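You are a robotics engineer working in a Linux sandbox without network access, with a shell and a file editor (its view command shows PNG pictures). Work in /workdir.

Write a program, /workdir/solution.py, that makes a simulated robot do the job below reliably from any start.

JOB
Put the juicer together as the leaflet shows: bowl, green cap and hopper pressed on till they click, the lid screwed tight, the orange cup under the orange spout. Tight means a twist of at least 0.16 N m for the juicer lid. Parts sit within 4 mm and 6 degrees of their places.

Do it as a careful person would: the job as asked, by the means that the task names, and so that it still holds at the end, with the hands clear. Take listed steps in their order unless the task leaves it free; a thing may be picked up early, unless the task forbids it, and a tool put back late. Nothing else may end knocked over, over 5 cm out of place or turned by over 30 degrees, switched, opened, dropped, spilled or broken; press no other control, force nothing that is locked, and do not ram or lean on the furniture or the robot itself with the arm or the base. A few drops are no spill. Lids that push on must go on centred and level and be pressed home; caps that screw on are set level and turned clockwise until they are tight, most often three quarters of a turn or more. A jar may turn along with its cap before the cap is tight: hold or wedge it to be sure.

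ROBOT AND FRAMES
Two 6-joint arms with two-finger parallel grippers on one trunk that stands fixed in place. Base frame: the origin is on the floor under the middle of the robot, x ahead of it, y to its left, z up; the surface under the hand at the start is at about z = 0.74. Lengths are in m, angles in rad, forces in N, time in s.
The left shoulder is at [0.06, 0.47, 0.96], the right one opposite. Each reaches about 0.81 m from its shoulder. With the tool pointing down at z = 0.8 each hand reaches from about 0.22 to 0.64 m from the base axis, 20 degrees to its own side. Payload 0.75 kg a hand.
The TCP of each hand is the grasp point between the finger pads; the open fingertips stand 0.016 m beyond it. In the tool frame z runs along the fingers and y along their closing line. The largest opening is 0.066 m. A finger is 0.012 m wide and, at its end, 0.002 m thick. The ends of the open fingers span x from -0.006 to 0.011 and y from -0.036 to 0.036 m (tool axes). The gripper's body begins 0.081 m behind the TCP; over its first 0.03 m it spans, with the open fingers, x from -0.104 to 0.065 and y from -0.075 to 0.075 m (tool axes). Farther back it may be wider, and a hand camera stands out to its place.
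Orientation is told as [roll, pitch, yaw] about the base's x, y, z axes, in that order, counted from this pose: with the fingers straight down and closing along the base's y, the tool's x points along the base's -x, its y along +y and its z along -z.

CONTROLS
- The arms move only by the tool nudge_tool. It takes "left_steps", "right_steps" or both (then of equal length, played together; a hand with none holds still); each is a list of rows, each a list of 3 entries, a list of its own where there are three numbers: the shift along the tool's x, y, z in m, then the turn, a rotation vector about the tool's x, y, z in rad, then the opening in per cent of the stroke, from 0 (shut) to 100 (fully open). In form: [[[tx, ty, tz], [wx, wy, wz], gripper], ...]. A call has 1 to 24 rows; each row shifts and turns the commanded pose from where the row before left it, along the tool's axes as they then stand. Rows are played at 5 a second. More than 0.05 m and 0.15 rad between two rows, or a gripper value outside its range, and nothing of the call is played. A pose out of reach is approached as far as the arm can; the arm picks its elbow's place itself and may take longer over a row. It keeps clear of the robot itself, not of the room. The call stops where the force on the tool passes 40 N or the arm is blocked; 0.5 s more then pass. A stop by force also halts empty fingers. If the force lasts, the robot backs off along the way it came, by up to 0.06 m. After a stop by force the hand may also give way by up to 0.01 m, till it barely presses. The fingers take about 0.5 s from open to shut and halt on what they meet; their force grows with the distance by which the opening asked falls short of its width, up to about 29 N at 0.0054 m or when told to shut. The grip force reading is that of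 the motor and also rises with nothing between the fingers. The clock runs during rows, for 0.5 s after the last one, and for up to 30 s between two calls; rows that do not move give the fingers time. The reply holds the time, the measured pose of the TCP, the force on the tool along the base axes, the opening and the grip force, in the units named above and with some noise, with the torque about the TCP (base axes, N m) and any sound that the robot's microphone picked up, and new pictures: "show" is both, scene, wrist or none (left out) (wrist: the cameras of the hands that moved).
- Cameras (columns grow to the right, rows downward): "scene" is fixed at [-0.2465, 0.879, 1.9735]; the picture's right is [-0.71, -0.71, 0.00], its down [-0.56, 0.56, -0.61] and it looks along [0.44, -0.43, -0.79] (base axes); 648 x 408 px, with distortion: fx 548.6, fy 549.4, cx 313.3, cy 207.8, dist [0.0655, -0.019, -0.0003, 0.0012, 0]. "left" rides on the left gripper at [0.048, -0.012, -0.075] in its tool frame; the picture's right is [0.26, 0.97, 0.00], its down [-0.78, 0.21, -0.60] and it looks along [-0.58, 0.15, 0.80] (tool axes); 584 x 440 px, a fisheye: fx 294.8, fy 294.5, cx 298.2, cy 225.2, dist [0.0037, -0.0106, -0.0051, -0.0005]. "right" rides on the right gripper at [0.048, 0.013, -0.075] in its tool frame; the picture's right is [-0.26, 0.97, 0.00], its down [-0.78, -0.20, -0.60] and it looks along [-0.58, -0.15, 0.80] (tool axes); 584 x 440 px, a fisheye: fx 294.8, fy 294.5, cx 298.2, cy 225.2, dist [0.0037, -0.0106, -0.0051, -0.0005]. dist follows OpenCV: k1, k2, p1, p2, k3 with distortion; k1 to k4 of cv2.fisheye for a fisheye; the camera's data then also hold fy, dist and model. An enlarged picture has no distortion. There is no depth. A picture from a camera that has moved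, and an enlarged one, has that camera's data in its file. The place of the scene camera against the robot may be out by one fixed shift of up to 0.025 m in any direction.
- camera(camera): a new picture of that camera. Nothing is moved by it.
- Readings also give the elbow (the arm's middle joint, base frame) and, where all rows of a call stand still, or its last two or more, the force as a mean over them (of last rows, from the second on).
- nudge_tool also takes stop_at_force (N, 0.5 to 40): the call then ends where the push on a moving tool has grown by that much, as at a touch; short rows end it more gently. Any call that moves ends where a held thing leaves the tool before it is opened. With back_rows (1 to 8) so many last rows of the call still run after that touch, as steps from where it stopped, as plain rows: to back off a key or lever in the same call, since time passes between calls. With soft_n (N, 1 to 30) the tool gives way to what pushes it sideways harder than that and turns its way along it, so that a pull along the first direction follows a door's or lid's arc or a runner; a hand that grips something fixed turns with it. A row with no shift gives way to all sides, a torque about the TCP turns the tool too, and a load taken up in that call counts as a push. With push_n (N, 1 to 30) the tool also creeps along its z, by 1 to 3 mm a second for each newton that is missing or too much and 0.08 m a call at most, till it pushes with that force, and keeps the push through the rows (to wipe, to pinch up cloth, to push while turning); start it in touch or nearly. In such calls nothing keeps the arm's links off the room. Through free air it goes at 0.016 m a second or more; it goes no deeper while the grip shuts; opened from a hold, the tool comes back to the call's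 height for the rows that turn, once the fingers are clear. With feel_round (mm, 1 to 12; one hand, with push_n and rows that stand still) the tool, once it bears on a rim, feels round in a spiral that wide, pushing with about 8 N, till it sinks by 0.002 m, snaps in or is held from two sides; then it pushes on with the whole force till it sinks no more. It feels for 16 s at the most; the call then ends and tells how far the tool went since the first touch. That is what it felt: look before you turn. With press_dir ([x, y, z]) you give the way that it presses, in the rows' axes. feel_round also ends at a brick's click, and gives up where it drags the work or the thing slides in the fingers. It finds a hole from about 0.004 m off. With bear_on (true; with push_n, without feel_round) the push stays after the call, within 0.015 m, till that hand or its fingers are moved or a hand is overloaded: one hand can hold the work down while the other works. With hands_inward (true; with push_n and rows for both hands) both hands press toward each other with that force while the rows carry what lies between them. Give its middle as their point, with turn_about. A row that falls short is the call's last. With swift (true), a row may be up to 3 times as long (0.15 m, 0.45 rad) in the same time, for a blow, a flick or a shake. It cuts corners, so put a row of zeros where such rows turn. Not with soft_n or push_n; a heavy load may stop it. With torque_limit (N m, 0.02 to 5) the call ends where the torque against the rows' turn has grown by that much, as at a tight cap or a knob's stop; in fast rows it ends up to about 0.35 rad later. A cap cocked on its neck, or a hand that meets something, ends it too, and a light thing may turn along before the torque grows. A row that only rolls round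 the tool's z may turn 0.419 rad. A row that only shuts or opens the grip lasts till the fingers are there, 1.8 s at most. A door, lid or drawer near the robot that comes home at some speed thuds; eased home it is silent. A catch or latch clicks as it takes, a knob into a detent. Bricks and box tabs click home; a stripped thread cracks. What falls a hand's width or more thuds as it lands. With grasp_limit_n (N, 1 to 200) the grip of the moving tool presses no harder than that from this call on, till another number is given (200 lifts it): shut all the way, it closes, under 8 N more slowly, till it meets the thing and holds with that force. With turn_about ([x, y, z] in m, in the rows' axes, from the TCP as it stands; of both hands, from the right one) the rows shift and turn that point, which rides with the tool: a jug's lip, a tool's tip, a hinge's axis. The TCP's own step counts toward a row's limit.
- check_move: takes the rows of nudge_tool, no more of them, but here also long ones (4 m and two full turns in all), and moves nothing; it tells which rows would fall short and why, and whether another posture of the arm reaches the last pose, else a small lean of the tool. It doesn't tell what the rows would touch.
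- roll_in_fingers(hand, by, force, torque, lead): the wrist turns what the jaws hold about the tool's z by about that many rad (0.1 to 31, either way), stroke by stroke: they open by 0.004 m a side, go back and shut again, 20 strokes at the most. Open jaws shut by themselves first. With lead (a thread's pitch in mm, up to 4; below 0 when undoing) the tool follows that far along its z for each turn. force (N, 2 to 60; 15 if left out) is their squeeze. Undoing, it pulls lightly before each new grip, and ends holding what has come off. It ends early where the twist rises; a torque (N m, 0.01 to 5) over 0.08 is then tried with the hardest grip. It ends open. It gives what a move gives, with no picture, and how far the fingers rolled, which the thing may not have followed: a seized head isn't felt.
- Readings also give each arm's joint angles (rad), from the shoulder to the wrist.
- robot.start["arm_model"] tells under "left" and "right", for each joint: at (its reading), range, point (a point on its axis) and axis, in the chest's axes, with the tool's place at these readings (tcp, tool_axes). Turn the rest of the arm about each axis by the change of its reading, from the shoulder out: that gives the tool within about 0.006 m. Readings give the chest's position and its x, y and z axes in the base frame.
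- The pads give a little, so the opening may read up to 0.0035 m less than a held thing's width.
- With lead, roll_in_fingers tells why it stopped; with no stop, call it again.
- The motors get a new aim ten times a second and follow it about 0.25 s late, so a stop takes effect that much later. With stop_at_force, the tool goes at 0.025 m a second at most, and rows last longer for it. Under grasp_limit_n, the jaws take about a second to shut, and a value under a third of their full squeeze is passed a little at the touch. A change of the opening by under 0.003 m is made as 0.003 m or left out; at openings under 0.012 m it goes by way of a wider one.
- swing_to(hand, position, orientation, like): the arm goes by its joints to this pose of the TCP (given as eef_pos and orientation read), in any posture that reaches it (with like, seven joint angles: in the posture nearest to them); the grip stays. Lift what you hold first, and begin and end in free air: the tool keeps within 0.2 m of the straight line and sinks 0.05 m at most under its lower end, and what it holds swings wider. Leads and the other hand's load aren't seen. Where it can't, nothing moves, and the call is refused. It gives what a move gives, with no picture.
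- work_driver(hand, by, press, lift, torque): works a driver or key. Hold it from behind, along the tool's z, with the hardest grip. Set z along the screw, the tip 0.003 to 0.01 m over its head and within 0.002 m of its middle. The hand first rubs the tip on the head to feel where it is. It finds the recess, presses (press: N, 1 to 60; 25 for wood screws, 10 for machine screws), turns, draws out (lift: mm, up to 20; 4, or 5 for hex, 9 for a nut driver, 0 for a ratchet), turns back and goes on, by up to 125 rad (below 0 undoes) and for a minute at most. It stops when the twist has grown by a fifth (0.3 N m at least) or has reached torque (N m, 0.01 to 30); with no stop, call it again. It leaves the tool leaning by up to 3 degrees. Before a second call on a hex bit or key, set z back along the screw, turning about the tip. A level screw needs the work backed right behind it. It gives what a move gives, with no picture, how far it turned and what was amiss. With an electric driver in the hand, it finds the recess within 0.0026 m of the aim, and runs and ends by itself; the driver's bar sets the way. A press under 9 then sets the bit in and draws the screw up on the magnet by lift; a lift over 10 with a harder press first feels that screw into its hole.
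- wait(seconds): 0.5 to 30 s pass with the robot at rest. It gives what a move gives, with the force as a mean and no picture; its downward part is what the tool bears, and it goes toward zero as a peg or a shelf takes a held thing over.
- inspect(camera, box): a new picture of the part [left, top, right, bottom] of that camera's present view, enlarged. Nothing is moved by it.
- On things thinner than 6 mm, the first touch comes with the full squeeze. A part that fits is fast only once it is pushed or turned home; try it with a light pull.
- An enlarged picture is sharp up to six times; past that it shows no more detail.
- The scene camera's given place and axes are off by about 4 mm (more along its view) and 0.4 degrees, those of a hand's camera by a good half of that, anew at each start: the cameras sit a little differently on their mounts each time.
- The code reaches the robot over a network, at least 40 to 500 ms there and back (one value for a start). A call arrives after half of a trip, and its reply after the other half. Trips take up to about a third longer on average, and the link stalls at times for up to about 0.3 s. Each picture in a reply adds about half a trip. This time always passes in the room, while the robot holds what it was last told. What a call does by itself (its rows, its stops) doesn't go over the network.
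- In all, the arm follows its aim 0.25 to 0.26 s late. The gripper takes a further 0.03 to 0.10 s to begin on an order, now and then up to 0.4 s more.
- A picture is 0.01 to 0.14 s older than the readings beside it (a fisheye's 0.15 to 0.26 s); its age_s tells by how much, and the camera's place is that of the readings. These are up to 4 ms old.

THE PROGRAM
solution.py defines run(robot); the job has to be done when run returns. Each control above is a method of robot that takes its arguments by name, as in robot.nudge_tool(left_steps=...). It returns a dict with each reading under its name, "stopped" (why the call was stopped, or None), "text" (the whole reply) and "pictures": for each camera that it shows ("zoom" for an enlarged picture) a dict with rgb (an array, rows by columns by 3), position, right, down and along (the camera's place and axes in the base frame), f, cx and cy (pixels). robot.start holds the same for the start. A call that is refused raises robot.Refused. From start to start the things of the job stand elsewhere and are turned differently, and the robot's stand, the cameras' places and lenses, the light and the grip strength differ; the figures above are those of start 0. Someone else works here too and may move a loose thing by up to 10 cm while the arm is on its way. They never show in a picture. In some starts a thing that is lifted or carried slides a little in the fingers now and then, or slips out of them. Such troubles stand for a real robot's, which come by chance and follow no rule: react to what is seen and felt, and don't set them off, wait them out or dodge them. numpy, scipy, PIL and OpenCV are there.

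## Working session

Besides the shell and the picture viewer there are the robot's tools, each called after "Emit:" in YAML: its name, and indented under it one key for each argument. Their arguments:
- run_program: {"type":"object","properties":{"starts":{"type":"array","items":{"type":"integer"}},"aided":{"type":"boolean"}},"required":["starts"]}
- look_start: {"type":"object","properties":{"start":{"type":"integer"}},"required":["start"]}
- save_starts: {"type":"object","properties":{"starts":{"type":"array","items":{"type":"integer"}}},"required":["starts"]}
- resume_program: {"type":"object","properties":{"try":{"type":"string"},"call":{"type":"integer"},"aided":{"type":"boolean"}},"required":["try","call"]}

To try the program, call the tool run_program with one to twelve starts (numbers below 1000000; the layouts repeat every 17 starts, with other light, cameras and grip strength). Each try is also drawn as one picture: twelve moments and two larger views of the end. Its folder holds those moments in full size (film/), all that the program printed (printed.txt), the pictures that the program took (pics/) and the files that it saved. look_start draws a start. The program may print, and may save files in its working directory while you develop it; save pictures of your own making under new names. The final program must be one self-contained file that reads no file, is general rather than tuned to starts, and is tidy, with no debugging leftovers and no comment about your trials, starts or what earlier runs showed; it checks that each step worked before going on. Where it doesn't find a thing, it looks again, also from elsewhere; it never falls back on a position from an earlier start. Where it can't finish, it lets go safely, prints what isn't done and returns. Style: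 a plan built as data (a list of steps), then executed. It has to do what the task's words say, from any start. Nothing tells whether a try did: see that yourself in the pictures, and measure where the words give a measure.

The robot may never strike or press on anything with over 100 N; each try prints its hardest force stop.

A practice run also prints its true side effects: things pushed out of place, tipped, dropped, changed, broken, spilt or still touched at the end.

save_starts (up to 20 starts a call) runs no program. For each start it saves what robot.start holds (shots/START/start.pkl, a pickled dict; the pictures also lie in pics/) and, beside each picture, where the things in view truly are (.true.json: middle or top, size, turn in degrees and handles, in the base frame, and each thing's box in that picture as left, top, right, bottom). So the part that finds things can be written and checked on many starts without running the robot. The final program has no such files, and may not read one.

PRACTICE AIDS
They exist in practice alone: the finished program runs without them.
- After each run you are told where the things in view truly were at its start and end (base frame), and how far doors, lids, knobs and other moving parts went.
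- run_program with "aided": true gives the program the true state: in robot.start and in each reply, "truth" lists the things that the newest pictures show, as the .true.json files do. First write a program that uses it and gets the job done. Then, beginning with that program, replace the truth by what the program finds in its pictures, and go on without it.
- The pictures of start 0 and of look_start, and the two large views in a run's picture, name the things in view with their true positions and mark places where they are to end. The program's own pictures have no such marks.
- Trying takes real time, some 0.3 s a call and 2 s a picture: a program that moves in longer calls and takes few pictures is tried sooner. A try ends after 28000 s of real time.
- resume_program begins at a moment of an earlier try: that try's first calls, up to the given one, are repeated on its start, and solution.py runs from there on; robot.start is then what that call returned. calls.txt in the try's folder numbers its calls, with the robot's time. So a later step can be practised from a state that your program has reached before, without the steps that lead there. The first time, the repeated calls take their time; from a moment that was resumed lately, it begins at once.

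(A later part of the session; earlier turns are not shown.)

```bash
cd /workdir/dev; cat geo.py parts.py
```

```text
from collections import namedtuple
from functools import cached_property

import cv2
import numpy as np
from scipy.spatial import ConvexHull, cKDTree
from scipy.spatial.transform import Rotation

MM = 0.001
TABLE_Z = 0.74
UP = np.array([0.0, 0.0, 1.0])


# ------------------------------------------------------------------ geometry

def frame(p=(0, 0, 0), w=(0, 0, 0)):
    """A pose from a position and a rotation vector."""
    T = np.eye(4)
    T[:3, :3] = Rotation.from_rotvec(w).as_matrix()
    T[:3, 3] = p
    return T


def turn(yaw):
    return frame(w=(0, 0, yaw))


def inv(T):
    out = np.eye(4)
    out[:3, :3] = T[:3, :3].T
    out[:3, 3] = -T[:3, :3].T @ T[:3, 3]
    return out


def apply(T, points):
    return np.asarray(points) @ T[:3, :3].T + T[:3, 3]


def rotvec(T):
    return Rotation.from_matrix(T[:3, :3]).as_rotvec()


def unit(v):
    return v / np.maximum(np.linalg.norm(v, axis=-1, keepdims=True), 1e-12)


def yaw_of(T):
    return np.arctan2(T[1, 0], T[0, 0])


# -------------------------------------------------------------------- solids

class Lathe:
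    """A solid of revolution; its profile (r, z in mm) runs outward, up and back in."""

    def __init__(self, paint, profile, at=(0, 0), soft=()):
        self.paint = paint
        self.profile = np.array(profile, float) * MM
        self.at = np.array([at[0], at[1], 0]) * MM
        step = np.diff(self.profile, axis=0)
        self.length = np.linalg.norm(step, axis=1)
        self.along = unit(step)
        self.normal = self.along[:, ::-1] * (1, -1)
        self.radius = np.linalg.norm(self.at) + np.linalg.norm(self.profile, axis=1).max()
        self.rims = [k for k, (r, _) in enumerate(self.profile) if r > 0 and k not in soft]

    def edges(self, eye, spacing):
        """Points on the rims and on the outline seen from the eye, with their tangents."""
        points, tangents = [], []
        for r, z in self.profile[self.rims]:
            a = np.linspace(0, 2 * np.pi, max(12, int(2 * np.pi * r / spacing)), endpoint=False)
            points.append(np.c_[r * np.cos(a), r * np.sin(a), np.full(len(a), z)])
            tangents.append(np.c_[-np.sin(a), np.cos(a), np.zeros(len(a))])
        e = eye - self.at
        for (r, z), (nr, nz), (dr, dz), length in zip(self.profile, self.normal, self.along, self.length):
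            cos = (nr * r + nz * (z - e[2])) / (nr * np.hypot(e[0], e[1]) + 1e-12)
            if abs(cos) < 1 and length > spacing:
                s = np.arange(spacing / 2, length, spacing)
                for a in np.arctan2(e[1], e[0]) + np.array([-1, 1]) * np.arccos(cos):
                    t = np.array([dr * np.cos(a), dr * np.sin(a), dz])
                    points.append([r * np.cos(a), r * np.sin(a), z] + s[:, None] * t)
                    tangents.append(np.tile(t, (len(s), 1)))
        if not points:
            return np.zeros((0, 3)), np.zeros((0, 3))
        return np.vstack(points) + self.at, np.vstack(tangents)

    def surface(self, spacing):
        points = []
        for start, along, length in zip(self.profile, self.along, self.length):
            n = max(1, round(length / spacing))
            for r, z in start + along * ((np.arange(n) + 0.5) * length / n)[:, None]:
                a = np.linspace(0, 2 * np.pi, max(3, int(2 * np.pi * r / spacing)), endpoint=False) + 97 * z / MM
                points.append(np.c_[r * np.cos(a), r * np.sin(a), np.full(len(a), z)])
        return np.vstack(points) + self.at

    def distance(self, points):
        """From each point to the surface; negative inside."""
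        p = points - self.at
        d = np.c_[np.hypot(p[:, 0], p[:, 1]), p[:, 2]][:, None] - self.profile[:-1]
        s = np.clip((d * self.along).sum(2), 0, self.length)
        level = np.diff(self.profile[:, 1] > p[:, 2:], axis=1)
        walls = (level & ((d * self.normal).sum(2) * self.normal[:, 0] < 0)).sum(1)
        return np.linalg.norm(d - s[..., None] * self.along, axis=2).min(1) * (-1) ** walls

    def hit(self, eye, rays):
        """How far along each ray (in its own lengths) the solid is first met."""
        e = eye - self.at
        nr, nz = self.normal.T
        u = (self.normal * self.profile[:-1]).sum(1) - nz * e[2]
        v = -nz * rays[:, 2:]
        a = nr ** 2 * (rays[:, :2] ** 2).sum(1, keepdims=True) - v * v
        b = nr ** 2 * (rays[:, :2] @ e[:2])[:, None] - u * v
        c = nr ** 2 * (e[:2] @ e[:2]) - u * u
        root = np.sqrt(np.maximum(b * b - a * c, 0))
        first = np.full(len(rays), np.inf)
        for sign in (-1, 1):
            t = (-b + sign * root) / np.where(a == 0, 1e-18, a)
            r = np.hypot(e[0] + t * rays[:, :1], e[1] + t * rays[:, 1:2]) - self.profile[:-1, 0]
            z = e[2] + t * rays[:, 2:] - self.profile[:-1, 1]
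            s = r * self.along[:, 0] + z * self.along[:, 1]
            on = (t > 0) & (s >= 0) & (s <= self.length) & (np.abs(r * nr + z * nz) < 1e-6)
            first = np.minimum(first, np.where(on, t, np.inf).min(1))
        return first


class Hull:
    """The convex solid round some corner points (mm)."""

    def __init__(self, paint, corners):
        self.paint = paint
        self.corners = np.array(corners, float) * MM
        self.radius = np.linalg.norm(self.corners, axis=1).max()
        hull = ConvexHull(self.corners)
        self.normals, self.offsets = hull.equations[:, :3], -hull.equations[:, 3]
        self.lines = sorted((*sorted(set(hull.simplices[i]) & set(hull.simplices[j])), i, j)
                            for i, others in enumerate(hull.neighbors) for j in others
                            if i < j and self.normals[i] @ self.normals[j] < 0.9999)

    def edges(self, eye, spacing):
        facing = self.normals @ eye > self.offsets
        points, tangents = [], []
        for a, b, i, j in self.lines:
            if facing[i] != facing[j] or (facing[i] and self.normals[i] @ self.normals[j] < 0.5):
                a, b = self.corners[[a, b]]
                n = max(1, round(np.linalg.norm(b - a) / spacing))
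                points.append(a + (b - a) * ((np.arange(n) + 0.5) / n)[:, None])
                tangents.append(np.tile(unit(b - a), (n, 1)))
        return np.vstack(points), np.vstack(tangents)

    def surface(self, spacing):
        low, high = self.corners.min(0), self.corners.max(0)
        counts = np.maximum(2, np.round((high - low) / spacing)).astype(int)
        axes = [a + (b - a) * (np.arange(n) + 0.5) / n for a, b, n in zip(low, high, counts)]
        grid = np.stack(np.meshgrid(*axes), -1).reshape(-1, 3)
        gap = self.offsets - grid @ self.normals.T
        face, depth = gap.argmin(1), gap.min(1)
        return (grid + self.normals[face] * depth[:, None])[(depth >= 0) & (depth < spacing)]

    def distance(self, points):
        return (points @ self.normals.T - self.offsets).max(1)

    def hit(self, eye, rays):
        rate = rays @ self.normals.T
        t = (self.offsets - self.normals @ eye) / np.where(rate == 0, 1e-18, rate)
        enter = np.where(rate < 0, t, -np.inf).max(1)
        leave = np.where(rate >= 0, t, np.inf).min(1)
        return np.where((enter < leave) & (leave > 0), enter, np.inf)


def box(paint, x, y, z, yaw=0.0):
    return Hull(paint, apply(turn(yaw), [(a, b, c) for a in x for b in y for c in z]))


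def ring(paint, inner, outer, low, high, at=(0, 0)):
    return Lathe(paint, [(inner, low), (outer, low), (outer, high), (inner, high), (inner, low)], at, soft=(4,))


def plate(paint, half_x, half_y, radii, height):
    """A slab with rounded corners; radii are those at its +x and -x ends."""
    corners = []
    for k, (sx, sy) in enumerate([(1, 1), (-1, 1), (-1, -1), (1, -1)]):
        r = radii[sx < 0]
        corners += [(sx * (half_x - r) + r * np.cos(a), sy * (half_y - r) + r * np.sin(a), z)
                    for a in np.linspace(k, k + 1, 5) * np.pi / 2 for z in (0, height)]
    return Hull(paint, corners)


def clearness(eye, points, things, margin=0.0006):
    """How well each point is seen from the eye past the things (solids, pose): 1 freely, little through glass, or 0."""
    out = np.ones(len(points))
    limit = 1 - margin / np.linalg.norm(points - eye, axis=1)
    for solids, pose in things:
        back = inv(pose)
        e = apply(back, eye)
        rays = apply(back, points) - e
        passes = np.linalg.norm(np.cross(unit(rays), e), axis=1)
        for solid in solids:
            near = np.flatnonzero((passes < solid.radius) & (out > 0))
            out[near[solid.hit(e, rays[near]) < limit[near]]] *= 0.25 * (solid.paint == "glass")
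    return out


def gap(points, things, far=0.04):
    """The least distance from the points to the things (solids, pose), told up to far."""
    least = far
    for solids, pose in things:
        own = apply(inv(pose), points)
        away = np.linalg.norm(own, axis=1)
        for solid in solids:
            near = away < solid.radius + least
            if near.any():
                least = min(least, solid.distance(own[near]).min())
    return least


def skin(solids, spacing):
    return np.vstack([solid.surface(spacing) for solid in solids])


def finger(side):
    """One finger in the tool frame, with the jaws shut."""
    def section(z, x0, x1, y0, y1):
        return [(x, side * y, z) for x in (x0, x1) for y in (y0, y1)]
    return [Hull("black", section(16, -3.5, 6.5, 0, 2) + section(-34, -21, 18, 2.5, 23) + section(-54, -29, 18, 4, 24)),
            Hull("black", section(-36, -20, 19, 3, 24) + section(-46, -25, 28, 3, 25) + section(-57, -29, 29, 4, 25)
                 + section(-80, -20, 22, 4, 25))]
from geo import *


# --------------------------------------------------------------------- parts
# Each part stands on z = 0 with its axis through the origin.

def cup(paint):
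    return [Lathe(paint, [(0, 0), (26.5, 0), (30, 78), (27.4, 78), (24, 3), (0, 3)], soft=(4,))]


def cup_ring(x):
    return Lathe("steel", [(33.2, 11.5), (33.2, 18), (30.3, 18), (28.8, 15.5), (28.8, 11.5)], (x, 0), soft=(0, 4))


def prong(side):
    return Hull("black", [(side * x, y, z) for y in (64.8, 72.6)
                          for x, z in ((5.2, 93), (11.9, 93), (5.2, 119), (11.9, 124.6), (8.9, 124.6))])


SHAPES = {
    "base": [plate("black", 157.6, 75.8, (59, 36.5), 11.5),
             Lathe("red", [(74.1, 11.5), (75.8, 86), (74, 95.2), (0, 95.2)], soft=(1,)),
             Lathe("black", [(64, 95.2), (64, 105), (61, 105), (59, 102.7), (59, 95.2)]),
             Lathe("steel", [(6.8, 95.2), (6.8, 122.8), (4.9, 125.3), (0, 125.3)], soft=(0,)),
             cup_ring(118.1), cup_ring(-118.1), prong(1), prong(-1)],
    "juice cup": cup("orange"),
    "pulp cup": cup("black"),
    "bowl": [Lathe("glass", [(9.3, 0), (57, 0), (58, 60), (55, 60), (55, 5.3), (8, 5.3)]),
             box("orange", (56.5, 113.4), (-10.2, 10.2), (13.2, 26.5)),
             Lathe("black", [(5.6, 26.5), (5.6, 35.5), (0, 35.5)], (92, 0)),
             box("black", (-107.5, -56.3), (-15.5, 15.5), (14, 32.2)),
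             box("black", (-3.7, 3.7), (57.4, 81.2), (13.7, 43.2))],
    "cap": [Lathe("green", [(0, 0), (11, 0), (11, 20), (9, 22), (0, 22)])],
    "wiper": [ring("white", 44.3, 53.6, 0, 6.8), ring("white", 44.3, 50.1, 56, 70)],
    "strainer": [Lathe("black", [(0, 0), (24.8, 0), (24.8, 3), (0, 3)]),
                 Lathe("mesh", [(24.8, 3), (38.3, 72)], soft=(0, 1)),
                 Lathe("black", [(38.3, 72), (48.7, 72), (48.7, 85), (40.7, 85), (38.3, 72)], soft=(4,))],
    "auger": [Lathe("brown", [(0, 0), (15.5, 0), (26.6, 57.6), (9.7, 70), (9.7, 91.8), (7.8, 94), (0, 94)])],
    "lid": [ring("black", 59, 62.5, 0, 10),
            Lathe("glass", [(56, 10), (56, 43), (23, 56), (23, 105), (20, 105), (20, 56)], soft=(0,))],
    "hopper": [Lathe("red", [(24.5, 0), (27.3, 0), (27.3, 13), (47, 36), (44, 36), (26, 15), (19.5, 15),
                             (19.5, 12), (24.5, 12), (24.5, 0)], soft=(8, 9))],
    "pusher": [Lathe("grey", [(0, 0), (14, 0), (18, 3.5), (18, 45), (24, 45), (24, 49), (11, 49),
                              (13, 88), (10, 92), (0, 92)])],
}
SKINS = {name: skin(solids, 0.011) for name, solids in SHAPES.items()}
```

```bash
cd /workdir/dev; cat vis.py kin.py
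```

```text
from parts import *


# -------------------------------------------------------------------- vision

def adjoint(T):
    """Carries small motions (shift, turn) from the frame T into its parent."""
    R, p = T[:3, :3], T[:3, 3]
    return np.block([[R, np.cross(p, R.T).T], [np.zeros((3, 3)), R]])


def doubt(T, shift, tilt):
    """The covariance of a pose that is unsure by so much along and about its own axes."""
    A = adjoint(T) * np.r_[np.ones(3) * shift, np.ones(3) * tilt]
    return A @ A.T + 1e-12 * np.eye(6)


def moved(T, twist):
    """The pose T after a small motion that is given in its parent frame."""
    own = adjoint(inv(T)) @ twist
    return T @ frame(own[:3], own[3:])


def difference(T, origin):
    """The small motion, in the parent frame, that takes origin to T."""
    own = inv(origin) @ T
    return adjoint(origin) @ np.r_[own[:3, 3], rotvec(own)]


def camera_pose(picture):
    u, _, v = np.linalg.svd(np.array([picture["right"], picture["down"], picture["along"]]).T)
    T = frame(picture["position"])
    T[:3, :3] = u @ v
    return T


class View:
    """An undistorted picture, as brightness and two colour contrasts on a log scale."""

    def __init__(self, picture):
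        self.pose = camera_pose(picture)
        self.f = picture["f"]
        self.centre = np.array([picture["cx"], picture["cy"]])
        rgb = cv2.GaussianBlur(picture["rgb"].astype(np.float32), (0, 0), 0.8)
        r, g, b = np.log(rgb + 0.2 * np.percentile(rgb, 75) + 3).transpose(2, 0, 1)
        self.colour = np.dstack([(r + g + b) / 3, 2 * (r - b), 2.5 * (g - (r + b) / 2)]).astype(np.float32)
        self.size = np.array(self.colour.shape[1::-1])

    def project(self, points):
        return points[..., :2] / np.maximum(points[..., 2:], 1e-3) * self.f + self.centre

    def shows(self, pixels):
        return ((pixels > 2) & (pixels < self.size - 3)).all(-1)

    @cached_property
    def edge_maps(self):
        """Edge strength in eight directions, at half size, for each width of blur."""
        small = cv2.GaussianBlur(self.colour, (0, 0), 0.9)[::2, ::2]
        gx, gy = (cv2.Sobel(small, -1, *d) / 8 for d in ((1, 0), (0, 1)))
        strength = [np.linalg.norm(gx * np.cos(a) + gy * np.sin(a), axis=2) for a in np.arange(8) * np.pi / 8]
        maps = {blur: [] for blur in BLURS}
        for k in range(8):
            g = np.maximum(strength[k] - 1.5 * strength[k - 4], 0).astype(np.float32) ** 2
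            g /= g + 0.025 ** 2
            for blur in BLURS:
                peak = cv2.GaussianBlur(g, (0, 0), blur / 2) - cv2.GaussianBlur(g, (0, 0), 4 + blur)
                maps[blur].append(np.pad(peak, 1))
        return {blur: np.array(m) for blur, m in maps.items()}

    def edges_across(self, pixels, normals, reach):
        """Offsets and strengths of the picture's edges along each normal."""
        d = np.arange(-reach - 1, reach + 1.01, 0.5)
        line = pixels[:, None] + normals[:, None] * d[:, None]
        colour = sum(cv2.remap(self.colour, (line + normals[:, None, ::-1] * (s, -s)).astype(np.float32), None,
                               cv2.INTER_LINEAR, borderMode=cv2.BORDER_REPLICATE) for s in (-1.3, 0, 1.3)) / 3
        g = np.linalg.norm(colour[:, 2:] - colour[:, :-2], axis=2)
        a, b, c = g[:, :-2], g[:, 1:-1], g[:, 2:]
        peak = (b > a) & (b >= c)
        offsets = d[2:-2] + 0.25 * peak * (a - c) / np.minimum(a - 2 * b + c, -1e-9)
        return offsets, peak * b ** 3 / (b ** 3 + 0.035 ** 3)


BLURS = (7, 3.5, 1.8)
Fit = namedtuple("Fit", "pose cov score count")


def outline(view, things, T, blockers):
    """The visible edge points of things at the camera-frame pose T: pixels, normals, rates of change, clearness."""
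    points, tangents = [], []
    placed = [(solids, T @ pose) for solids, pose in things]
    for solids, pose in placed:
        spacing = max(4 * pose[2, 3] / view.f, 0.0006)
        for solid in solids:
            p, t = solid.edges(inv(pose)[:3, 3], spacing)
            points.append(apply(pose, p))
            tangents.append(t @ pose[:3, :3].T)
    points, tangents = np.vstack(points), np.vstack(tangents)
    keep = view.shows(view.project(points)) & (points[:, 2] > 0.02)
    clear = clearness(np.zeros(3), points[keep], placed + list(blockers))
    points, tangents, clear = points[keep][clear > 0], tangents[keep][clear > 0], clear[clear > 0]
    pixels = view.project(points)
    normals = unit(view.project(points + 1e-4 * tangents) - pixels)[:, ::-1] * (1, -1)
    by_point = np.zeros((len(points), 2, 3))
    by_point[:, 0, 0] = by_point[:, 1, 1] = 1
    by_point[:, :, 2] = -points[:, :2] / points[:, 2:]
    by_point *= view.f / points[:, 2, None, None]
    return pixels, normals, np.concatenate([by_point, np.cross(points[:, None], by_point)], 2), clear


def search(view, things, T, cov, blockers, keep=3):
    """A few likely poses within the doubt cov, found by a swarm that narrows step by step."""
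    pixels, normals, rates, clear = outline(view, things, T, blockers)
    if len(pixels) < 20:
        return []
    rng = np.random.default_rng(0)
    some = np.argsort(rng.random(len(pixels)) / clear)[:220]
    pixels, normals, rates = pixels[some], normals[some], rates[some]
    root = np.linalg.cholesky(cov)
    _, spread, axes = np.linalg.svd(np.einsum("ni,nij->nj", normals, rates) @ root, full_matrices=False)
    spread, basis = spread / np.sqrt(len(pixels)) + 1e-9, root @ axes.T
    shifts = (rates @ basis).astype(np.float32).reshape(-1, 6) / 2
    bins = np.round(np.arctan2(normals[:, 1], normals[:, 0]) / (np.pi / 8)).astype(int) % 8
    swarm = rng.normal(size=(int(np.clip(3 * spread[0] * spread[1], 600, 12000)), 6)) * [1.4, 1.4, 1, 1, 1, 1]
    for blur in np.repeat([b for b in BLURS if b < 2 * spread[0] or b == BLURS[-1]], 3):
        maps = view.edge_maps[blur]
        at = ((swarm.astype(np.float32) @ shifts.T).reshape(len(swarm), -1, 2) + (pixels / 2 + 1.5)).astype(int)
        score = maps[bins, at[..., 1].clip(0, maps.shape[1] - 1), at[..., 0].clip(0, maps.shape[2] - 1)].mean(1)
        order = np.argsort(-score * np.exp(-0.008 * (swarm ** 2).sum(1)))[:400]
        best = swarm[order]
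        apart = np.linalg.norm((best[:, None] - best) * spread, axis=2)
        best = best[np.tril(apart < 1.5 * blur, -1).sum(1) < 6][:60]
        jitter = np.minimum(0.6 * blur / spread, 0.6) * rng.normal(size=(20, len(best), 6))
        swarm = np.vstack([best, (best + jitter).reshape(-1, 6)])
    picked = []
    for z in best:
        if len(picked) < keep and all(np.linalg.norm((z - other) * spread) > 2.5 for other in picked):
            picked.append(z)
    return [moved(T, basis @ z) for z in picked]


def refine(view, things, T, prior, cov, blockers):
    """Draws the outline on to the nearest edges of the picture."""
    firm = np.linalg.inv(cov)
    for widths in ((3, 2.5, 2, 1.5), (1.5, 1.2, 1, 1, 0.9, 0.9)):
        pixels, normals, rates, clear = outline(view, things, T, blockers)
        if len(pixels) < 20:
            return Fit(prior, cov, 0.0, 0)
        J = np.einsum("ni,nij->nj", normals, rates)
        offsets, strengths = view.edges_across(pixels, normals, int(3 * widths[0]))
        away, twist = difference(T, prior), np.zeros(6)
        for width in widths:
            pull = strengths * np.exp(-0.5 * ((offsets - (J @ twist)[:, None]) / width) ** 2)
            total = pull.sum(1) + 1e-9
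            weight = total / (total + 0.25) * min(0.5, 100 / len(J))
            information = J.T @ (J * weight[:, None]) + firm
            twist = np.linalg.solve(information, J.T @ (weight * (pull * offsets).sum(1) / total) - firm @ away)
        T = moved(T, twist)
    away = difference(T, prior)
    return Fit(T, np.linalg.inv(information), np.average(pull.max(1), weights=clear) - 0.002 * away @ firm @ away, len(J))


def fit(view, things, prior, cov, blockers=()):
    """The camera-frame pose at which the things' edges best match the picture."""
    fits = [refine(view, things, T, prior, cov, blockers) for T in search(view, things, prior, cov, blockers)]
    return max(fits, key=lambda f: f.score, default=Fit(prior, cov, 0.0, 0))
from vis import *


# ---------------------------------------------------------------- kinematics

DOWN = frame(w=(0, np.pi, 0))


def read_pose(reply, hand):
    T = frame(reply[hand + "_eef_pos"])
    T[:3, :3] = Rotation.from_euler("xyz", reply[hand + "_orientation"]).as_matrix()
    return T @ DOWN


class Linkage:
    """Waist, shoulder, elbow and a three-axis wrist; angles are counted alike on both arms."""

    def __init__(self, start, hand):
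        model = start["arm_model"][hand]
        point, at = np.array(model["point"]), model["at"]
        self.shoulder = start["chest position"] + point[1]
        self.upper = np.linalg.norm(point[3] - point[1])
        self.fore = np.linalg.norm(point[5] - point[3])
        self.hand = np.linalg.norm(model["tcp"] - point[5])
        self.crank = np.arccos((point[3, 2] - point[1, 2]) / self.upper) - at[1]
        self.limits = np.delete(model["range"], 2, 0)

    def pose(self, q):
        T = frame(self.shoulder, (0, 0, q[0])) @ frame(w=(0, q[1], 0))
        T = T @ frame(self.upper * np.array([np.sin(self.crank), 0, np.cos(self.crank)]), (0, q[2], 0))
        return T @ frame((0, 0, self.fore), (0, 0, q[3])) @ frame(w=(0, q[4], 0)) @ frame((0, 0, self.hand), (0, 0, q[5]))

    def angles(self, T):
        """The joint angles for a tool pose; the arm is stretched toward one that is out of reach."""
        x, y, z = T[:3, 3] - self.hand * T[:3, 2] - self.shoulder
        span = np.clip(np.sqrt(x * x + y * y + z * z), 0.05, self.upper + self.fore - 1e-4)
        line = np.arctan2(np.hypot(x, y), z)
        up, fore = (np.arccos((a * a + span * span - b * b) / (2 * a * span))
                    for a, b in ((self.upper, self.fore), (self.fore, self.upper)))
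        waist, shoulder = np.arctan2(y, x), line - up - self.crank
        R = (turn(waist) @ frame(w=(0, line + fore, 0)))[:3, :3].T @ T[:3, :3]
        return np.array([waist, shoulder, line + fore - shoulder, np.arctan2(R[1, 2], R[0, 2]),
                         np.arccos(np.clip(R[2, 2], -1, 1)), np.arctan2(R[2, 1], -R[2, 0])])

    def strain(self, q):
        """Near zero in an easy posture, infinite in one too close to the end of the arm's reach."""
        room = np.r_[np.minimum(q - self.limits[:, 0], self.limits[:, 1] - q).min() - 0.08,
                     q[2] - self.crank - 0.38, q[4] - 0.3]
        if room.min() <= 0:
            return np.inf
        return (np.maximum(1 - room / 0.35, 0) ** 2).sum() + 0.03 * q[5] ** 2 + 0.1 * q[3] ** 2

    def forearm(self, q):
        """Points on the middle line of the forearm and the wrist."""
        T = self.pose(q)
        wrist = T[:3, 3] - self.hand * T[:3, 2]
        back = -(turn(q[0]) @ frame(w=(0, q[1] + q[2], 0)))[:3, 2]
        return np.vstack([wrist + np.linspace(0, self.fore, 7)[:, None] * back, wrist + 0.05 * T[:3, 2]])
```

```bash
cd /workdir/dev; cat arm.py bench.py
```

```text
from kin import *


# ----------------------------------------------------------------------- arms

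STROKE = 0.066
FINGERS = {side: finger(side) for side in (-1, 1)}
FINGER_SKINS = {side: np.vstack([skin(solids, 0.009), solids[0].corners]) for side, solids in FINGERS.items()}
HAND_SKIN = np.vstack([np.vstack([solid.surface(0.016), solid.corners]) for solid in (
    box("black", (-20, 20), (-77, 77), (-101, -75)), box("black", (-105, -20), (-25, 25), (-140, -92)),
    box("black", (20, 70), (-32, 32), (-100, -72)))])


class Trouble(Exception):
    """A step did not go as it should."""


def between(a, b, step, swing):
    """Poses along the straight way from a (left out) to b."""
    w = rotvec(inv(a) @ b)
    n = max(1, int(np.ceil(max(np.linalg.norm(b[:3, 3] - a[:3, 3]) / step, np.linalg.norm(w) / swing))))
    return [frame((b[:3, 3] - a[:3, 3]) * s) @ a @ frame(w=w * s) for s in np.arange(1, n + 1) / n]


def raised(T, height):
    return frame(UP * height) @ T


def backed(T, distance):
    return T @ frame((0, 0, -distance))


def enlarge(robot, camera, points, least=40):
    """An enlarged picture of the points, which are given in the camera's frame."""
    lens = robot.start["pictures"][camera]
    size = np.array(lens["rgb"].shape[1::-1])
    angle = np.arctan2(np.hypot(points[:, 0], points[:, 1]), points[:, 2])
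    if lens["model"] == "fisheye":
        radius, low, high = angle, size / 2 - 215, size / 2 + 215
    else:
        radius, low, high = np.tan(angle) * (1 + lens["dist"][0] * np.tan(angle) ** 2), (0, 0), size
    pixels = unit(points[:, :2]) * radius[:, None] * lens["f"] + (lens["cx"], lens["cy"])
    middle, half = (pixels.max(0) + pixels.min(0)) / 2, np.maximum(np.ptp(pixels, axis=0) / 2, least)
    corners = np.r_[np.clip(middle - half, low, np.subtract(high, least)),
                    np.clip(middle + half, np.add(low, least), high)]
    return View(robot.inspect(camera=camera, box=corners.astype(int).tolist())["pictures"]["zoom"])


class Arm:
    """One arm: where its tool truly is, and moves that allow for the friction in its joints."""

    def __init__(self, robot, hand):
        self.robot, self.hand = robot, hand
        self.linkage = Linkage(robot.start, hand)
        self.mount = inv(read_pose(robot.start, hand)) @ camera_pose(robot.start["pictures"][hand])
        self.reply = robot.start
        self.opening = STROKE
        self.band = np.array([0.002, 0.015, 0.007, 0.0022, 0.0035, 0.0026])
        self.lead, self.heading = np.zeros(6), np.zeros(6)
        self.shift, self.skew = np.zeros(3), np.eye(3)
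        self.fixed_at = None
        self.load, self.hold = None, None

    # Where the tool is.

    @property
    def angles(self):
        mirror = -1 if self.hand == "left" else 1
        read = np.delete(self.reply[self.hand + "_joint angles"], 2) * [mirror, 1, 1, mirror, 1, mirror]
        exact = self.linkage.angles(read_pose(self.reply, self.hand))
        return exact if np.abs(exact - read).max() < 0.02 else read

    @property
    def pose(self):
        return self.true(read_pose(self.reply, self.hand))

    @property
    def width(self):
        return self.reply[self.hand + "_gripper_width"]

    @property
    def unsure(self):
        """The doubt about the tool's pose, which grows with the way since a picture last fixed it."""
        way = 3 if self.fixed_at is None else min(np.linalg.norm(self.angles - self.fixed_at), 1)
        return doubt(backed(self.pose, 0.03), 0.0015 + 0.003 * way, 0.006 + 0.018 * way)

    def true(self, read):
        T = frame(self.shift) @ read
        T[:3, :3] = self.skew @ T[:3, :3]
        return T

    def solve(self, T):
        """The joint readings at which the tool truly has the pose T."""
        T = frame(-self.shift) @ T
        T[:3, :3] = self.skew.T @ T[:3, :3]
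        return self.linkage.angles(T)

    def correct(self, T):
        """Takes T as the true pose of the tool."""
        read = read_pose(self.reply, self.hand)
        self.shift, self.skew = T[:3, 3] - read[:3, 3], T[:3, :3] @ read[:3, :3].T
        self.fixed_at = self.angles

    # What its camera sees.

    def look(self, points):
        return enlarge(self.robot, self.hand, apply(inv(self.pose @ self.mount), points))

    def blockers(self, with_load=True):
        """The fingers and their load, in the camera's frame."""
        things = [(solids, frame((0, side * self.width / 2, 0))) for side, solids in FINGERS.items()]
        if with_load and self.load:
            things.append((SHAPES[self.load], self.hold))
        return [(solids, inv(self.mount) @ pose) for solids, pose in things]

    # How it moves.

    def clearance(self, q, things, opening, load=None):
        """The least distance from the arm at q, with a load (points in the tool's frame), to the things."""
        points = [HAND_SKIN] + [p + (0, side * opening / 2, 0) for side, p in FINGER_SKINS.items()]
        points = apply(self.true(self.linkage.pose(q)), np.vstack(points + ([] if load is None else [load])))
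        return min(gap(points, things), gap(self.linkage.forearm(q), things, 0.09) - 0.05)

    def row(self, step=np.eye(4)):
        return [step[:3, 3].tolist(), rotvec(step).tolist(), round(100 * self.opening / STROKE, 1)]

    def nudge(self, rows, **options):
        self.reply = self.robot.nudge_tool(**{self.hand + "_steps": rows}, **options)
        return self.reply

    def play(self, path, step=0.045, **options):
        """Runs through a list of joint readings, each command leading by the joint's friction."""
        start = at = self.angles
        aim, heading = start + self.lead, self.heading
        last, rows = self.linkage.pose(aim), []
        for q in path:
            moves = np.abs(q - at) > 0.0009
            heading = np.where(moves, np.sign(q - at), heading)
            aim, at = np.where(moves, q + heading * self.band, aim), np.where(moves, q, at)
            for T in between(last, self.linkage.pose(aim), step, 0.145):
                rows.append(self.row(inv(last) @ T))
                last = T
        rows.append(self.row())
        for chunk in np.array_split(np.arange(len(rows)), -(-len(rows) // 24)):
            if self.nudge([rows[k] for k in chunk], **options)["stopped"]:
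                self.lead, self.heading = np.zeros(6), np.zeros(6)
                return False
        now = self.angles
        went = (np.abs(now - start) > 0.002) & (np.abs(aim - now) > 0.3 * self.band) | (np.abs(at - start) > 0.1)
        self.lead = np.where(went, heading * self.band, np.clip(aim - now, -2 * self.band, 2 * self.band))
        self.heading = heading
        return True

    def line(self, T, step=0.02, **options):
        """Moves the tool straight to T; tells whether it got there without a stop."""
        return self.play([self.solve(P) for P in between(self.pose, T, step, 0.1)], step=1.5 * step, **options)

    def settle(self, T, within=0.0007):
        """Moves the tool to T and corrects what friction leaves over."""
        for _ in range(4):
            if not self.line(T):
                raise Trouble("the arm was stopped: " + self.reply["stopped"])
            miss = self.pose[:3, 3] - T[:3, 3]
            if np.linalg.norm(miss * (1, 1, 0.3)) < within:
                break

    def sweep(self, stations):
        """Joint readings at even steps along straight joint moves from station to station."""
        path = []
        for a, b in zip(stations, stations[1:]):
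            poses = [self.linkage.pose(a + (b - a) * s) for s in np.linspace(0, 1, 7)]
            steps = [inv(P) @ Q for P, Q in zip(poses, poses[1:])]
            n = int(6 * max(max(np.linalg.norm(S[:3, 3]) / 0.04, np.linalg.norm(rotvec(S)) / 0.13) for S in steps)) + 1
            path += [a + (b - a) * s for s in np.arange(1, n + 1) / n]
        return path

    def above(self, q, height):
        """A posture with the tool at least this high over where it is at q, drawn in as far as reach demands."""
        T = self.linkage.pose(q)
        if T[2, 3] >= height:
            return q
        T[2, 3] = height
        inward = np.array([-np.cos(q[0]), -np.sin(q[0]), 0])
        for draw in np.arange(0, 0.3, 0.02):
            higher = self.linkage.angles(frame(inward * draw) @ T)
            if self.linkage.strain(higher) < np.inf and abs(higher[5] - q[5]) < 2:
                return higher
        return q

    def travel(self, goal, things):
        """Goes to the joint readings goal, on the lowest way that keeps clear of the things."""
        load = None if self.load is None else apply(self.hold, SKINS[self.load])
        here, opening = self.angles, max(self.opening, self.width)
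        wanted = 0.85 * min(self.clearance(q, things, opening, load) for q in (here, goal))
        ways = []
        for height in (0, 0.9, 0.95, 1.0, 1.05, 1.1, 1.15, 1.2):
            stations = [here] + [self.above(q, height) for q in (here, goal)] + [goal]
            path = self.sweep([q for q, before in zip(stations, [None] + stations) if q is not before])
            ways.append((min(self.clearance(q, things, opening, load) for q in path), path))
            if ways[-1][0] >= wanted - 0.001:
                break
        room, path = max(ways, key=lambda way: way[0])
        if room < min(wanted - 0.001, 0.008):
            raise Trouble("there is no free way for the " + self.hand + " arm")
        if not self.play(path, step=0.049):
            raise Trouble("the arm was stopped: " + self.reply["stopped"])

    def push(self, force, rows, **options):
        """Creeps straight down until the tool presses with that force."""
        self.nudge([self.row()] * rows, push_n=force, press_dir=(-self.pose[2, :3]).tolist(), **options)
        self.lead = self.heading * self.band

    def grip(self, opening, **options):
        self.opening = opening
        self.nudge([self.row()] * 2, **options)
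from arm import *


# ---------------------------------------------------------------------- bench

PLATFORM_X = 0.2
ROOM = [([box("wood", (0, 1200), (-1200, 1500), (700, 740)), box("black", (-300, PLATFORM_X / MM), (-620, 620), (740, 835)),
          Lathe("black", [(0, 835), (95, 835), (95, 900), (55, 900), (55, 1000), (0, 1000)], (60, 470)),
          Lathe("black", [(0, 835), (95, 835), (95, 900), (55, 900), (55, 1000), (0, 1000)], (60, -470))], np.eye(4))]
SHAPES["leaflet"] = [Hull("paper", [(x, y, z) for x in (-210, 210) for y, z in ((-97, 0), (97, 0), (97, 265), (80, 265))])]
GOOD = 0.36


def carried(cov, T):
    return adjoint(T) @ cov @ adjoint(T).T


class Bench:
    """Where everything is, as far as the cameras have told."""

    def __init__(self, robot):
        self.robot = robot
        self.left, self.right = Arm(robot, "left"), Arm(robot, "right")
        self.poses = {}
        self.fitted = {"base": np.eye(4)}

    def things(self, *but):
        loose = [(SHAPES[name], pose) for name, pose in self.poses.items() if name not in but and name != "base"]
        return loose + [(SHAPES[name], self.poses["base"] @ seat) for name, seat in self.fitted.items() if name not in but]

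    def obstacles(self, *but):
        return self.things(*but) + ROOM

    def top(self):
        """The height of the juicer so far."""
        return max(seat[2, 3] + SKINS[name][:, 2].max() for name, seat in self.fitted.items())

    def match(self, arm, name, shift, yaw):
        """Looks for a part on the table, or for the juicer so far, with the hand's camera."""
        group = self.fitted if name == "base" else {name: np.eye(4)}
        pose, eye = self.poses[name], inv(arm.pose @ arm.mount)
        points = apply(pose, np.vstack([apply(seat, SKINS[part][::5]) for part, seat in group.items()]))
        spread = 0.008 + 2 * shift
        view = arm.look(np.vstack([points + (x, y, 0) for x in (-spread, spread) for y in (-spread, spread)]))
        cov = carried(arm.unsure + doubt(pose, (shift, shift, 0), (0, 0, yaw)), eye)
        blockers = arm.blockers() + [(solids, eye @ T) for solids, T in self.things(*group)]
        return fit(view, [(SHAPES[part], seat) for part, seat in group.items()], eye @ pose, cov, blockers)

    def sight(self, arm, name, shift=0.001, yaw=0.01):
        """Finds a thing that stands on the table, and from it the hand's true height and lean."""
        found = self.match(arm, name, shift, yaw)
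        if found.score < GOOD:
            return False
        tool = arm.pose
        seen = tool @ arm.mount @ found.pose
        level = frame(tool[:3, 3], np.cross(seen[:3, 2], UP)) @ frame(-tool[:3, 3])
        level = raised(level, TABLE_Z - (level @ seen)[2, 3])
        seen, tool = level @ seen, level @ tool
        error = self.poses[name] @ inv(seen)
        if name == "base" and np.linalg.norm(apply(error, tool[:3, 3]) - tool[:3, 3]) < 0.015 and abs(yaw_of(error)) < 0.1:
            seen, tool = error @ seen, error @ tool
        self.poses[name] = frame(seen[:3, 3], (0, 0, yaw_of(seen)))
        arm.correct(tool)
        return True

    def check_hold(self, arm, shift=0.002, tilt=(0.04, 0.04, 0.08)):
        """Finds how the load lies in the fingers."""
        eye = inv(arm.mount)
        view = arm.look(apply(arm.pose @ arm.hold, SKINS[arm.load] * 1.15))
        found = fit(view, [(SHAPES[arm.load], np.eye(4))], eye @ arm.hold, doubt(eye, shift, tilt), arm.blockers(False))
        if found.score >= GOOD:
            arm.hold = arm.mount @ found.pose
        return found.score >= GOOD
```

```bash
cd /workdir/dev; cat plan.py job.py dbg.py; cat ../show.sh ../mm.py
```

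```text
from bench import *


# --------------------------------------------------------------------- grasps

Grip = namedtuple("Grip", "offset height lean width opening force tilts")
Move = namedtuple("Move", "cost arm grasp seat")
TILTS = np.radians([0, 12, -12, 24, -24, 36, -36])

# Where the TCP goes on each part (mm from its axis and over its foot), how the wall leans there, and how thick it is.
GRIPS = {
    "juice cup": Grip(0, 71, 0, 57, 66, 200, TILTS),
    "pulp cup": Grip(0, 71, 0, 57, 66, 200, TILTS),
    "bowl": Grip(56.5, 52, 0, 3, 22, 200, TILTS[:5]),
    "cap": Grip(0, 21, 0, 22, 40, 9, TILTS),
    "wiper": Grip(47.2, 75.5, 0, 5.8, 22, 200, TILTS),
    "strainer": Grip(44.7, 90, 0, 8.5, 24, 200, TILTS),
    "auger": Grip(0, 91, 0, 19.4, 36, 200, TILTS),
    "lid": Grip(0, 90, 0, 46, 66, 200, TILTS[:5]),
    "hopper": Grip(42.9, 33, 0.709, 2.3, 16, 200, TILTS[:5]),
    "pusher": Grip(0, 84, 0, 25, 42, 200, TILTS),
}
TURNS = np.radians(np.arange(0, 360, 15))


def grasp_of(grip, side, tilt):
    """A tool pose in the part's frame; the pads' middle stays at the same place for every tilt."""
    T = frame(np.array([0, side * grip.offset, grip.height]) * MM, (-side * grip.lean, 0, 0)) @ DOWN
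    return T @ frame((0, 0, 0.011), (0, tilt, 0)) @ frame((0, 0, -0.011))


def top_of(name):
    return SKINS[name][:, 2].max()


def standoff(tool, height):
    """How far back along its fingers the tool must be for their tips to be at that height."""
    return (height - apply(tool, (0, 0, 0.016))[2]) / -tool[2, 2]


def pick_poses(name, tool):
    """The grasp, the near and far places to look from, and the lift."""
    near = backed(tool, standoff(tool, TABLE_Z + top_of(name) + 0.014))
    return [tool, near, raised(near, max(0.03, 0.1 - top_of(name))), raised(tool, 0.04)]


def place_poses(name, tool, entry):
    """The seat, the places to look from, and the retreat."""
    return [tool, raised(tool, entry + 0.03), backed(tool, standoff(tool, apply(tool, (0, 0, 0.016))[2] + 0.04))]


def best_way(arm, ways, things, opening, own):
    """The cheapest of the ways (lists of tool poses) that the arm can go freely: its cost and its number."""
    postures = [[arm.solve(T) for T in way] for way in ways]
    strains = [max(arm.linkage.strain(q) for q in qs) for qs in postures]
    best = (np.inf, 0)
    for k in np.argsort(strains):
        if strains[k] >= best[0]:
            break
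        room = min(arm.clearance(q, things, opening) for q in postures[k])
        if room > 0.002 and arm.clearance(postures[k][0], own(k), opening) > 0.001:
            best = min(best, (strains[k] + 2 * max(1 - room / 0.018, 0) ** 2, k))
    return best


def plan_move(bench, arm, name, source, target, entry, keyed=False, upright=False):
    """The best way for one arm to take a part from the pose source to the pose target, or None."""
    grip, things = GRIPS[name], bench.obstacles(name)
    opening, best = grip.opening * MM, Move(np.inf, arm, None, None)
    for tilt in grip.tilts[:1] if upright else grip.tilts:
        for side in (1, -1) if grip.offset else (1,):
            for turns in TURNS[:, None] if keyed else [TURNS]:
                cost = 5 * tilt ** 2
                if cost >= best.cost:
                    continue
                grasps = [turn(a) @ grasp_of(grip, side, tilt) for a in turns]
                take, i = best_way(arm, [pick_poses(name, source @ G) for G in grasps], things, opening,
                                   lambda k: [(SHAPES[name], source)])
                if cost + take < best.cost:
                    put, j = best_way(arm, [place_poses(name, target @ G, entry) for G in grasps], things, opening,
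                                      lambda k: [])
                    if cost + take + put < best.cost:
                        best = Move(cost + take + put, arm, grasps[i], turn(turns[j] - turns[i]))
    return best


def plan_press(bench, name, height, opening):
    """The tool's pose with its fingertips on a fitted part, at that height and on both sides of its axis."""
    arm, spot = bench.left, raised(bench.poses["base"] @ bench.fitted[name], height)
    for tilt in TILTS[:5]:
        tools = [backed(spot @ turn(a) @ DOWN @ frame(w=(0, tilt, 0)), 0.016) @ frame((-0.0015, 0, 0)) for a in TURNS]
        ways = [[raised(tool, 0.008), raised(tool, 0.03)] for tool in tools]
        cost, k = best_way(arm, ways, bench.obstacles(name), opening, lambda k: bench.things())
        if cost < 2.5:
            return inv(bench.poses["base"]) @ tools[k]
    raise Trouble("the " + name + " can't be pressed")


def free_spots(bench, name, arm):
    """A few empty places on the table, among the parts, that the arm and the left arm reach with ease."""
    grid = np.array([(x, y, TABLE_Z) for x in np.arange(0.26, 0.62, 0.02) for y in np.arange(-0.2, 0.8, 0.02)])
    grid = grid[(grid[:, :2] @ bench.area[:, :2].T + bench.area[:, 2]).max(1) < 0]
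    others = np.vstack([apply(pose, skin(solids, 0.02)) for solids, pose in bench.things(name)])
    room = cKDTree(others[:, :2]).query(grid[:, :2])[0] - np.linalg.norm(SKINS[name][:, :2], axis=1).max()
    room = np.minimum(room, grid[:, 0] - PLATFORM_X - np.linalg.norm(SKINS[name][:, :2], axis=1).max())
    reach = np.array([np.linalg.norm(grid[:, :2] - a.linkage.shoulder[:2], axis=1) for a in (arm, bench.left)])
    cost = 3 * np.maximum(1 - room / 0.07, 0) ** 2 + (np.maximum(np.abs(reach - 0.41) - 0.09, 0) ** 2).sum(0) / 0.06 ** 2
    cost[room < 0.02] = np.inf
    spots = []
    for k in np.argsort(cost):
        if len(spots) < 3 and cost[k] < np.inf and all(np.linalg.norm(grid[k] - spot) > 0.05 for spot in spots):
            spots.append(grid[k])
    return [frame(spot, (0, 0, yaw_of(bench.poses[name]))) for spot in spots]


def plan_route(bench, step, detour):
    """The next move for a step's part: to its seat, or to a better place on the table if that is worth the detour."""
    name, source, seat = step.part, bench.poses[step.part], bench.poses["base"] @ step.seat
    options = dict(keyed=step.keyed, upright=step.fastening == "screw")
    best, spot = plan_move(bench, bench.left, name, source, seat, step.entry, **options), None
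    least = best.cost
    for arm in (bench.right, bench.left):
        for place in free_spots(bench, name, arm) if least > detour else []:
            first = plan_move(bench, arm, name, source, place, 0.02)
            if first.cost + detour < least:
                second = plan_move(bench, bench.left, name, place @ first.seat, seat, step.entry, **options)
                if first.cost + second.cost + detour < least:
                    least, best, spot = first.cost + second.cost + detour, first, place
    if least == np.inf:
        raise Trouble("no arm can take the " + name)
    return best, spot
from plan import *


# -------------------------------------------------------------------- the job

Step = namedtuple("Step", "part seat entry fastening keyed")


def step(part, x, z, entry, fastening=None, keyed=False):
    return Step(part, frame((x * MM, 0, z * MM)), entry * MM, fastening, keyed)


# The leaflet's steps: each part's seat on the base, and how far over the seat it is free of the rest (mm).
PLAN = [
    step("juice cup", 118.1, 11.5, 7),
    step("pulp cup", -118.1, 11.5, 7),
    step("bowl", 0, 95.2, 30, "click", keyed=True),
    step("cap", 92, 121.7, 9, "click"),
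    step("wiper", 0, 100.5, 55),
    step("strainer", 0, 100.5, 25),
    step("auger", 0, 105, 21),
    step("lid", 0, 145.2, 10, "screw"),
    step("hopper", 0, 238.2, 12, "click"),
    step("pusher", 0, 208.2, 42),
]


def park(bench, arm):
    side = 1 if arm.hand == "left" else -1
    goal = frame(arm.linkage.shoulder * (1, 1, 0) + (0, 0, 1.1), (0, 0, -1.6 * side)) @ frame((0.24, 0, 0)) @ DOWN
    if np.abs(arm.linkage.angles(goal) - arm.angles).max() > 0.1:
        arm.travel(arm.linkage.angles(goal), bench.obstacles())


def pick(bench, move, name):
    arm, grip = move.arm, GRIPS[name]

    def poses():
        return pick_poses(name, bench.poses[name] @ move.grasp)
    arm.opening = grip.opening * MM
    arm.travel(arm.solve(poses()[2]), bench.obstacles())
    if not bench.sight(arm, name, 0.01, 0.06):
        raise Trouble("the " + name + " is not where it was")
    arm.settle(poses()[1], 0.002)
    if not bench.sight(arm, name):
        raise Trouble("the " + name + " is not where it was")
    arm.settle(poses()[1])
    arm.line(poses()[0], stop_at_force=14)
    print('   at grasp', (arm.pose[:3,3]-poses()[0][:3,3])*1000)
    arm.grip(0, grasp_limit_n=grip.force)
    print('   width', arm.width, arm.reply[arm.hand+'_finger_force'])
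    arm.load, arm.hold = name, inv(arm.pose) @ bench.poses.pop(name)
    arm.line(raised(arm.pose, 0.04), 0.01)
    bench.check_hold(arm)
    print('   width', arm.width)


def let_go(bench, arm):
    name = arm.load
    pose = arm.pose @ arm.hold
    arm.grip(GRIPS[name].opening * MM)
    arm.load = None
    arm.line(place_poses(name, arm.pose, 0)[2], 0.012)
    return pose


def set_down(bench, move, spot):
    arm, name = move.arm, move.arm.load
    arm.travel(arm.solve(raised(spot @ move.seat @ inv(arm.hold), 0.04)), bench.obstacles())
    bench.check_hold(arm)
    tool = spot @ move.seat @ inv(arm.hold)
    arm.settle(raised(tool, 0.015), 0.003)
    arm.line(raised(tool, -0.008), stop_at_force=5)
    print('   down', (arm.pose[:3,3]-tool[:3,3])*1000)
    pose = let_go(bench, arm)
    bench.poses[name] = frame(np.r_[pose[:2, 3], TABLE_Z], (0, 0, yaw_of(pose)))


def offer(bench, move, step):
    """Brings the part to just over its seat, and tells the tool's pose with the part seated."""
    arm = move.arm

    def tool():
        return bench.poses["base"] @ step.seat @ move.seat @ inv(arm.hold)
    clear = max(bench.top() + 0.025 - step.seat[2, 3], step.entry + 0.035)
    arm.travel(arm.solve(raised(tool(), clear)), bench.obstacles())
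    if not bench.sight(arm, "base", 0.003, 0.02):
        raise Trouble("the base is not where it was")
    bench.check_hold(arm)
    arm.settle(raised(tool(), max(clear - 0.02, step.entry + 0.015)), 0.002)
    arm.settle(raised(tool(), step.entry + 0.015), 0.002)
    bench.check_hold(arm)
    bench.sight(arm, "base")
    arm.settle(raised(tool(), step.entry + 0.012))
    arm.line(raised(tool(), step.entry + 0.004))
    return tool()


PRESS = {"bowl": (6, 30), "cap": (22, 8), "hopper": (15, 43)}


def lower(arm, tool):
    """Lets the load down as far as it goes; tells how far over its seat it stays."""
    height = arm.pose[2, 3] - tool[2, 3]
    while True:
        arm.push(6, int(np.clip(5 + height / 0.0025, 5, 24)))
        before, height = height, arm.pose[2, 3] - tool[2, 3]
        if height < 0.003 or before - height < 0.03:
            return height


def press(bench, name):
    """Presses a part home with the fingertips; tells whether it clicked."""
    arm, (height, opening) = bench.left, PRESS[name]
    relative = plan_press(bench, name, height * MM, opening * MM)

    def tool():
        return bench.poses["base"] @ relative
    arm.opening = opening * MM
    clear = max(0.03, top_of(name) - height * MM + 0.015)
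    arm.travel(arm.solve(raised(tool(), clear)), bench.obstacles())
    bench.sight(arm, "base")
    arm.settle(raised(tool(), 0.016))
    arm.line(raised(tool(), 0.008))
    for force, rows in ((8, 7), (15, 4), (22, 4), (28, 5), (30, 8)):
        arm.push(force, rows)
        print('   press', force, (arm.pose[:3,3]-tool()[:3,3])*1000, arm.reply['left_wrist_force'])
        if "snap" in str(arm.reply.get("heard")):
            break
    arm.line(raised(arm.pose, clear))
import pickle, os, time, sys, numpy as np, cv2
import vis, bench as B
from vis import *
np.set_printoptions(linewidth=200,suppress=True,precision=1)
NAMES={'juicer base':'base','juice cup':'juice cup','pulp cup':'pulp cup','wiper frame':'wiper','juicer strainer':'strainer','juicer auger':'auger','food pusher':'pusher','juicer bowl':'bowl','drip stop cap':'cap','juicer lid':'lid','juicer hopper':'hopper','juicer leaflet':'leaflet'}
def true_poses(things):
    out={}
    for t in things:
        n=NAMES.get(t['name'])
        if n:
            T=frame([*t['centre'][:2],t['foot_top_z'][0]],[0,0,np.radians(t['yaw'])])
            if n=='bowl': T=T@frame((-0.003,-0.0125,0))
            out[n]=T
    return out
def layout(k):
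    import dl
    return true_poses(dl.truth(k).values())
def overlay(view,things,T,blockers=(),im=None,col=(0,255,255)):
    im=view.rgb[...,::-1].copy() if im is None else im
    px,_,_,_=outline(view,things,T,blockers)
    for u in np.round(px).astype(int): im[u[1],u[0]:u[0]+2]=col
    return im
def nameof(solids):
    return next((n for n,s in SHAPES.items() if s is solids),'?')
class Spy:
    def __init__(s,robot,n=0): s._r=robot; s.start=robot.start; s.Refused=robot.Refused; s.n=n; s.t=0; s.truth={}
    def __getattr__(s,k):
        def call(**kw):
            r=getattr(s._r,k)(**kw); s.n+=1; s.t=r.get('t',s.t)
            if 'truth' in r: s.truth.update({NAMES.get(t['name']):t for t in r['truth']})
            std=('t:','left_','right_','chest ')
            extra=[l for l in r['text'].split('\n') if l and not l.startswith(std) and 'joints allow' not in l and 'stops so far' not in l] if k not in('inspect','camera') else []
            if extra or r['stopped']: print(f'   [{s.n} t={s.t}] {k}',{a:b for a,b in kw.items() if 'steps' not in a},' | '.join(extra)[:400])
            return r
        return call
SPY=[None]; KEEP=[]
_fit=vis.fit
def fit(view,things,prior,cov,blockers=()):
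    f=_fit(view,things,prior,cov,blockers); n=SPY[0].n; name=nameof(things[0][0]); os.makedirs('o',exist_ok=True)
    d=inv(prior)@f.pose
    print(f'   [{n}] fit {name} {f.score:.2f} n={f.count} d={d[:3,3]*1000} {np.degrees(rotvec(d))}')
    cv2.imwrite(f'o/{n:03d}_{name.replace(" ","")}.jpg',overlay(view,things,f.pose,blockers),[1,90])
    pickle.dump(dict(pic=view.picture,things=[(nameof(s),T) for s,T in things],prior=prior,cov=cov,blockers=[(nameof(s) if nameof(s)!='?' else (1 if s is B.FINGERS[1] else -1),T) for s,T in blockers],fit=tuple(f)),open(f'o/{n:03d}_{name.replace(" ","")}.pkl','wb'))
    return f
B.fit=fit
_init=View.__init__
def init(s,p): _init(s,p); s.picture=p; s.rgb=p['rgb']
View.__init__=init
def snapshot(bench,tag):
    spy=bench.robot
    st=dict(n=spy.n,start=spy.start,bench={k:v for k,v in bench.__dict__.items() if k not in('robot','left','right')},arms={a.hand:{k:v for k,v in a.__dict__.items() if k!='robot'} for a in(bench.left,bench.right)})
    pickle.dump(st,open(f'state_{tag.replace(" ","")}.pkl','wb')); print(f'== {tag} call {spy.n} t={spy.t}')
def restore(robot,path,cls):
    st=pickle.load(open(path,'rb')); spy=Spy(robot,st['n']); spy.start=st['start']; SPY[0]=spy
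    b=cls(spy); b.__dict__.update(st['bench'])
    for a in(b.left,b.right): a.__dict__.update(st['arms'][a.hand])
    return b
def state(arm,tool,tag):
    r=arm.reply; h=arm.hand; d=inv(tool)@arm.pose
    print('  ',tag,(arm.pose[:3,3]-tool[:3,3])*1000,np.degrees(rotvec(d)),'F',np.array(r[h+'_wrist_force']),'w',arm.width)
#!/bin/bash
sed -e "s/'press_dir': \[[^]]*\]//" $1/printed.txt | grep -v "^\['stopped" | cut -c1-${2:-260}
import sys, cv2, numpy as np
out=sys.argv[1]; n=int(sys.argv[2]); fs=sys.argv[3:]
ims=[cv2.imread(f) for f in fs]
h=max(i.shape[0] for i in ims); w=max(i.shape[1] for i in ims)
P=[]
for i,f in zip(ims,fs):
    c=np.zeros((h,w,3),np.uint8); c[:i.shape[0],:i.shape[1]]=i
    cv2.putText(c,f.split('/')[-1][:-4],(3,14),0,0.5,(0,255,255),1); P.append(c)
while len(P)%n: P.append(P[0]*0)
cv2.imwrite(out,np.vstack([np.hstack(P[k:k+n]) for k in range(0,len(P),n)]))
```

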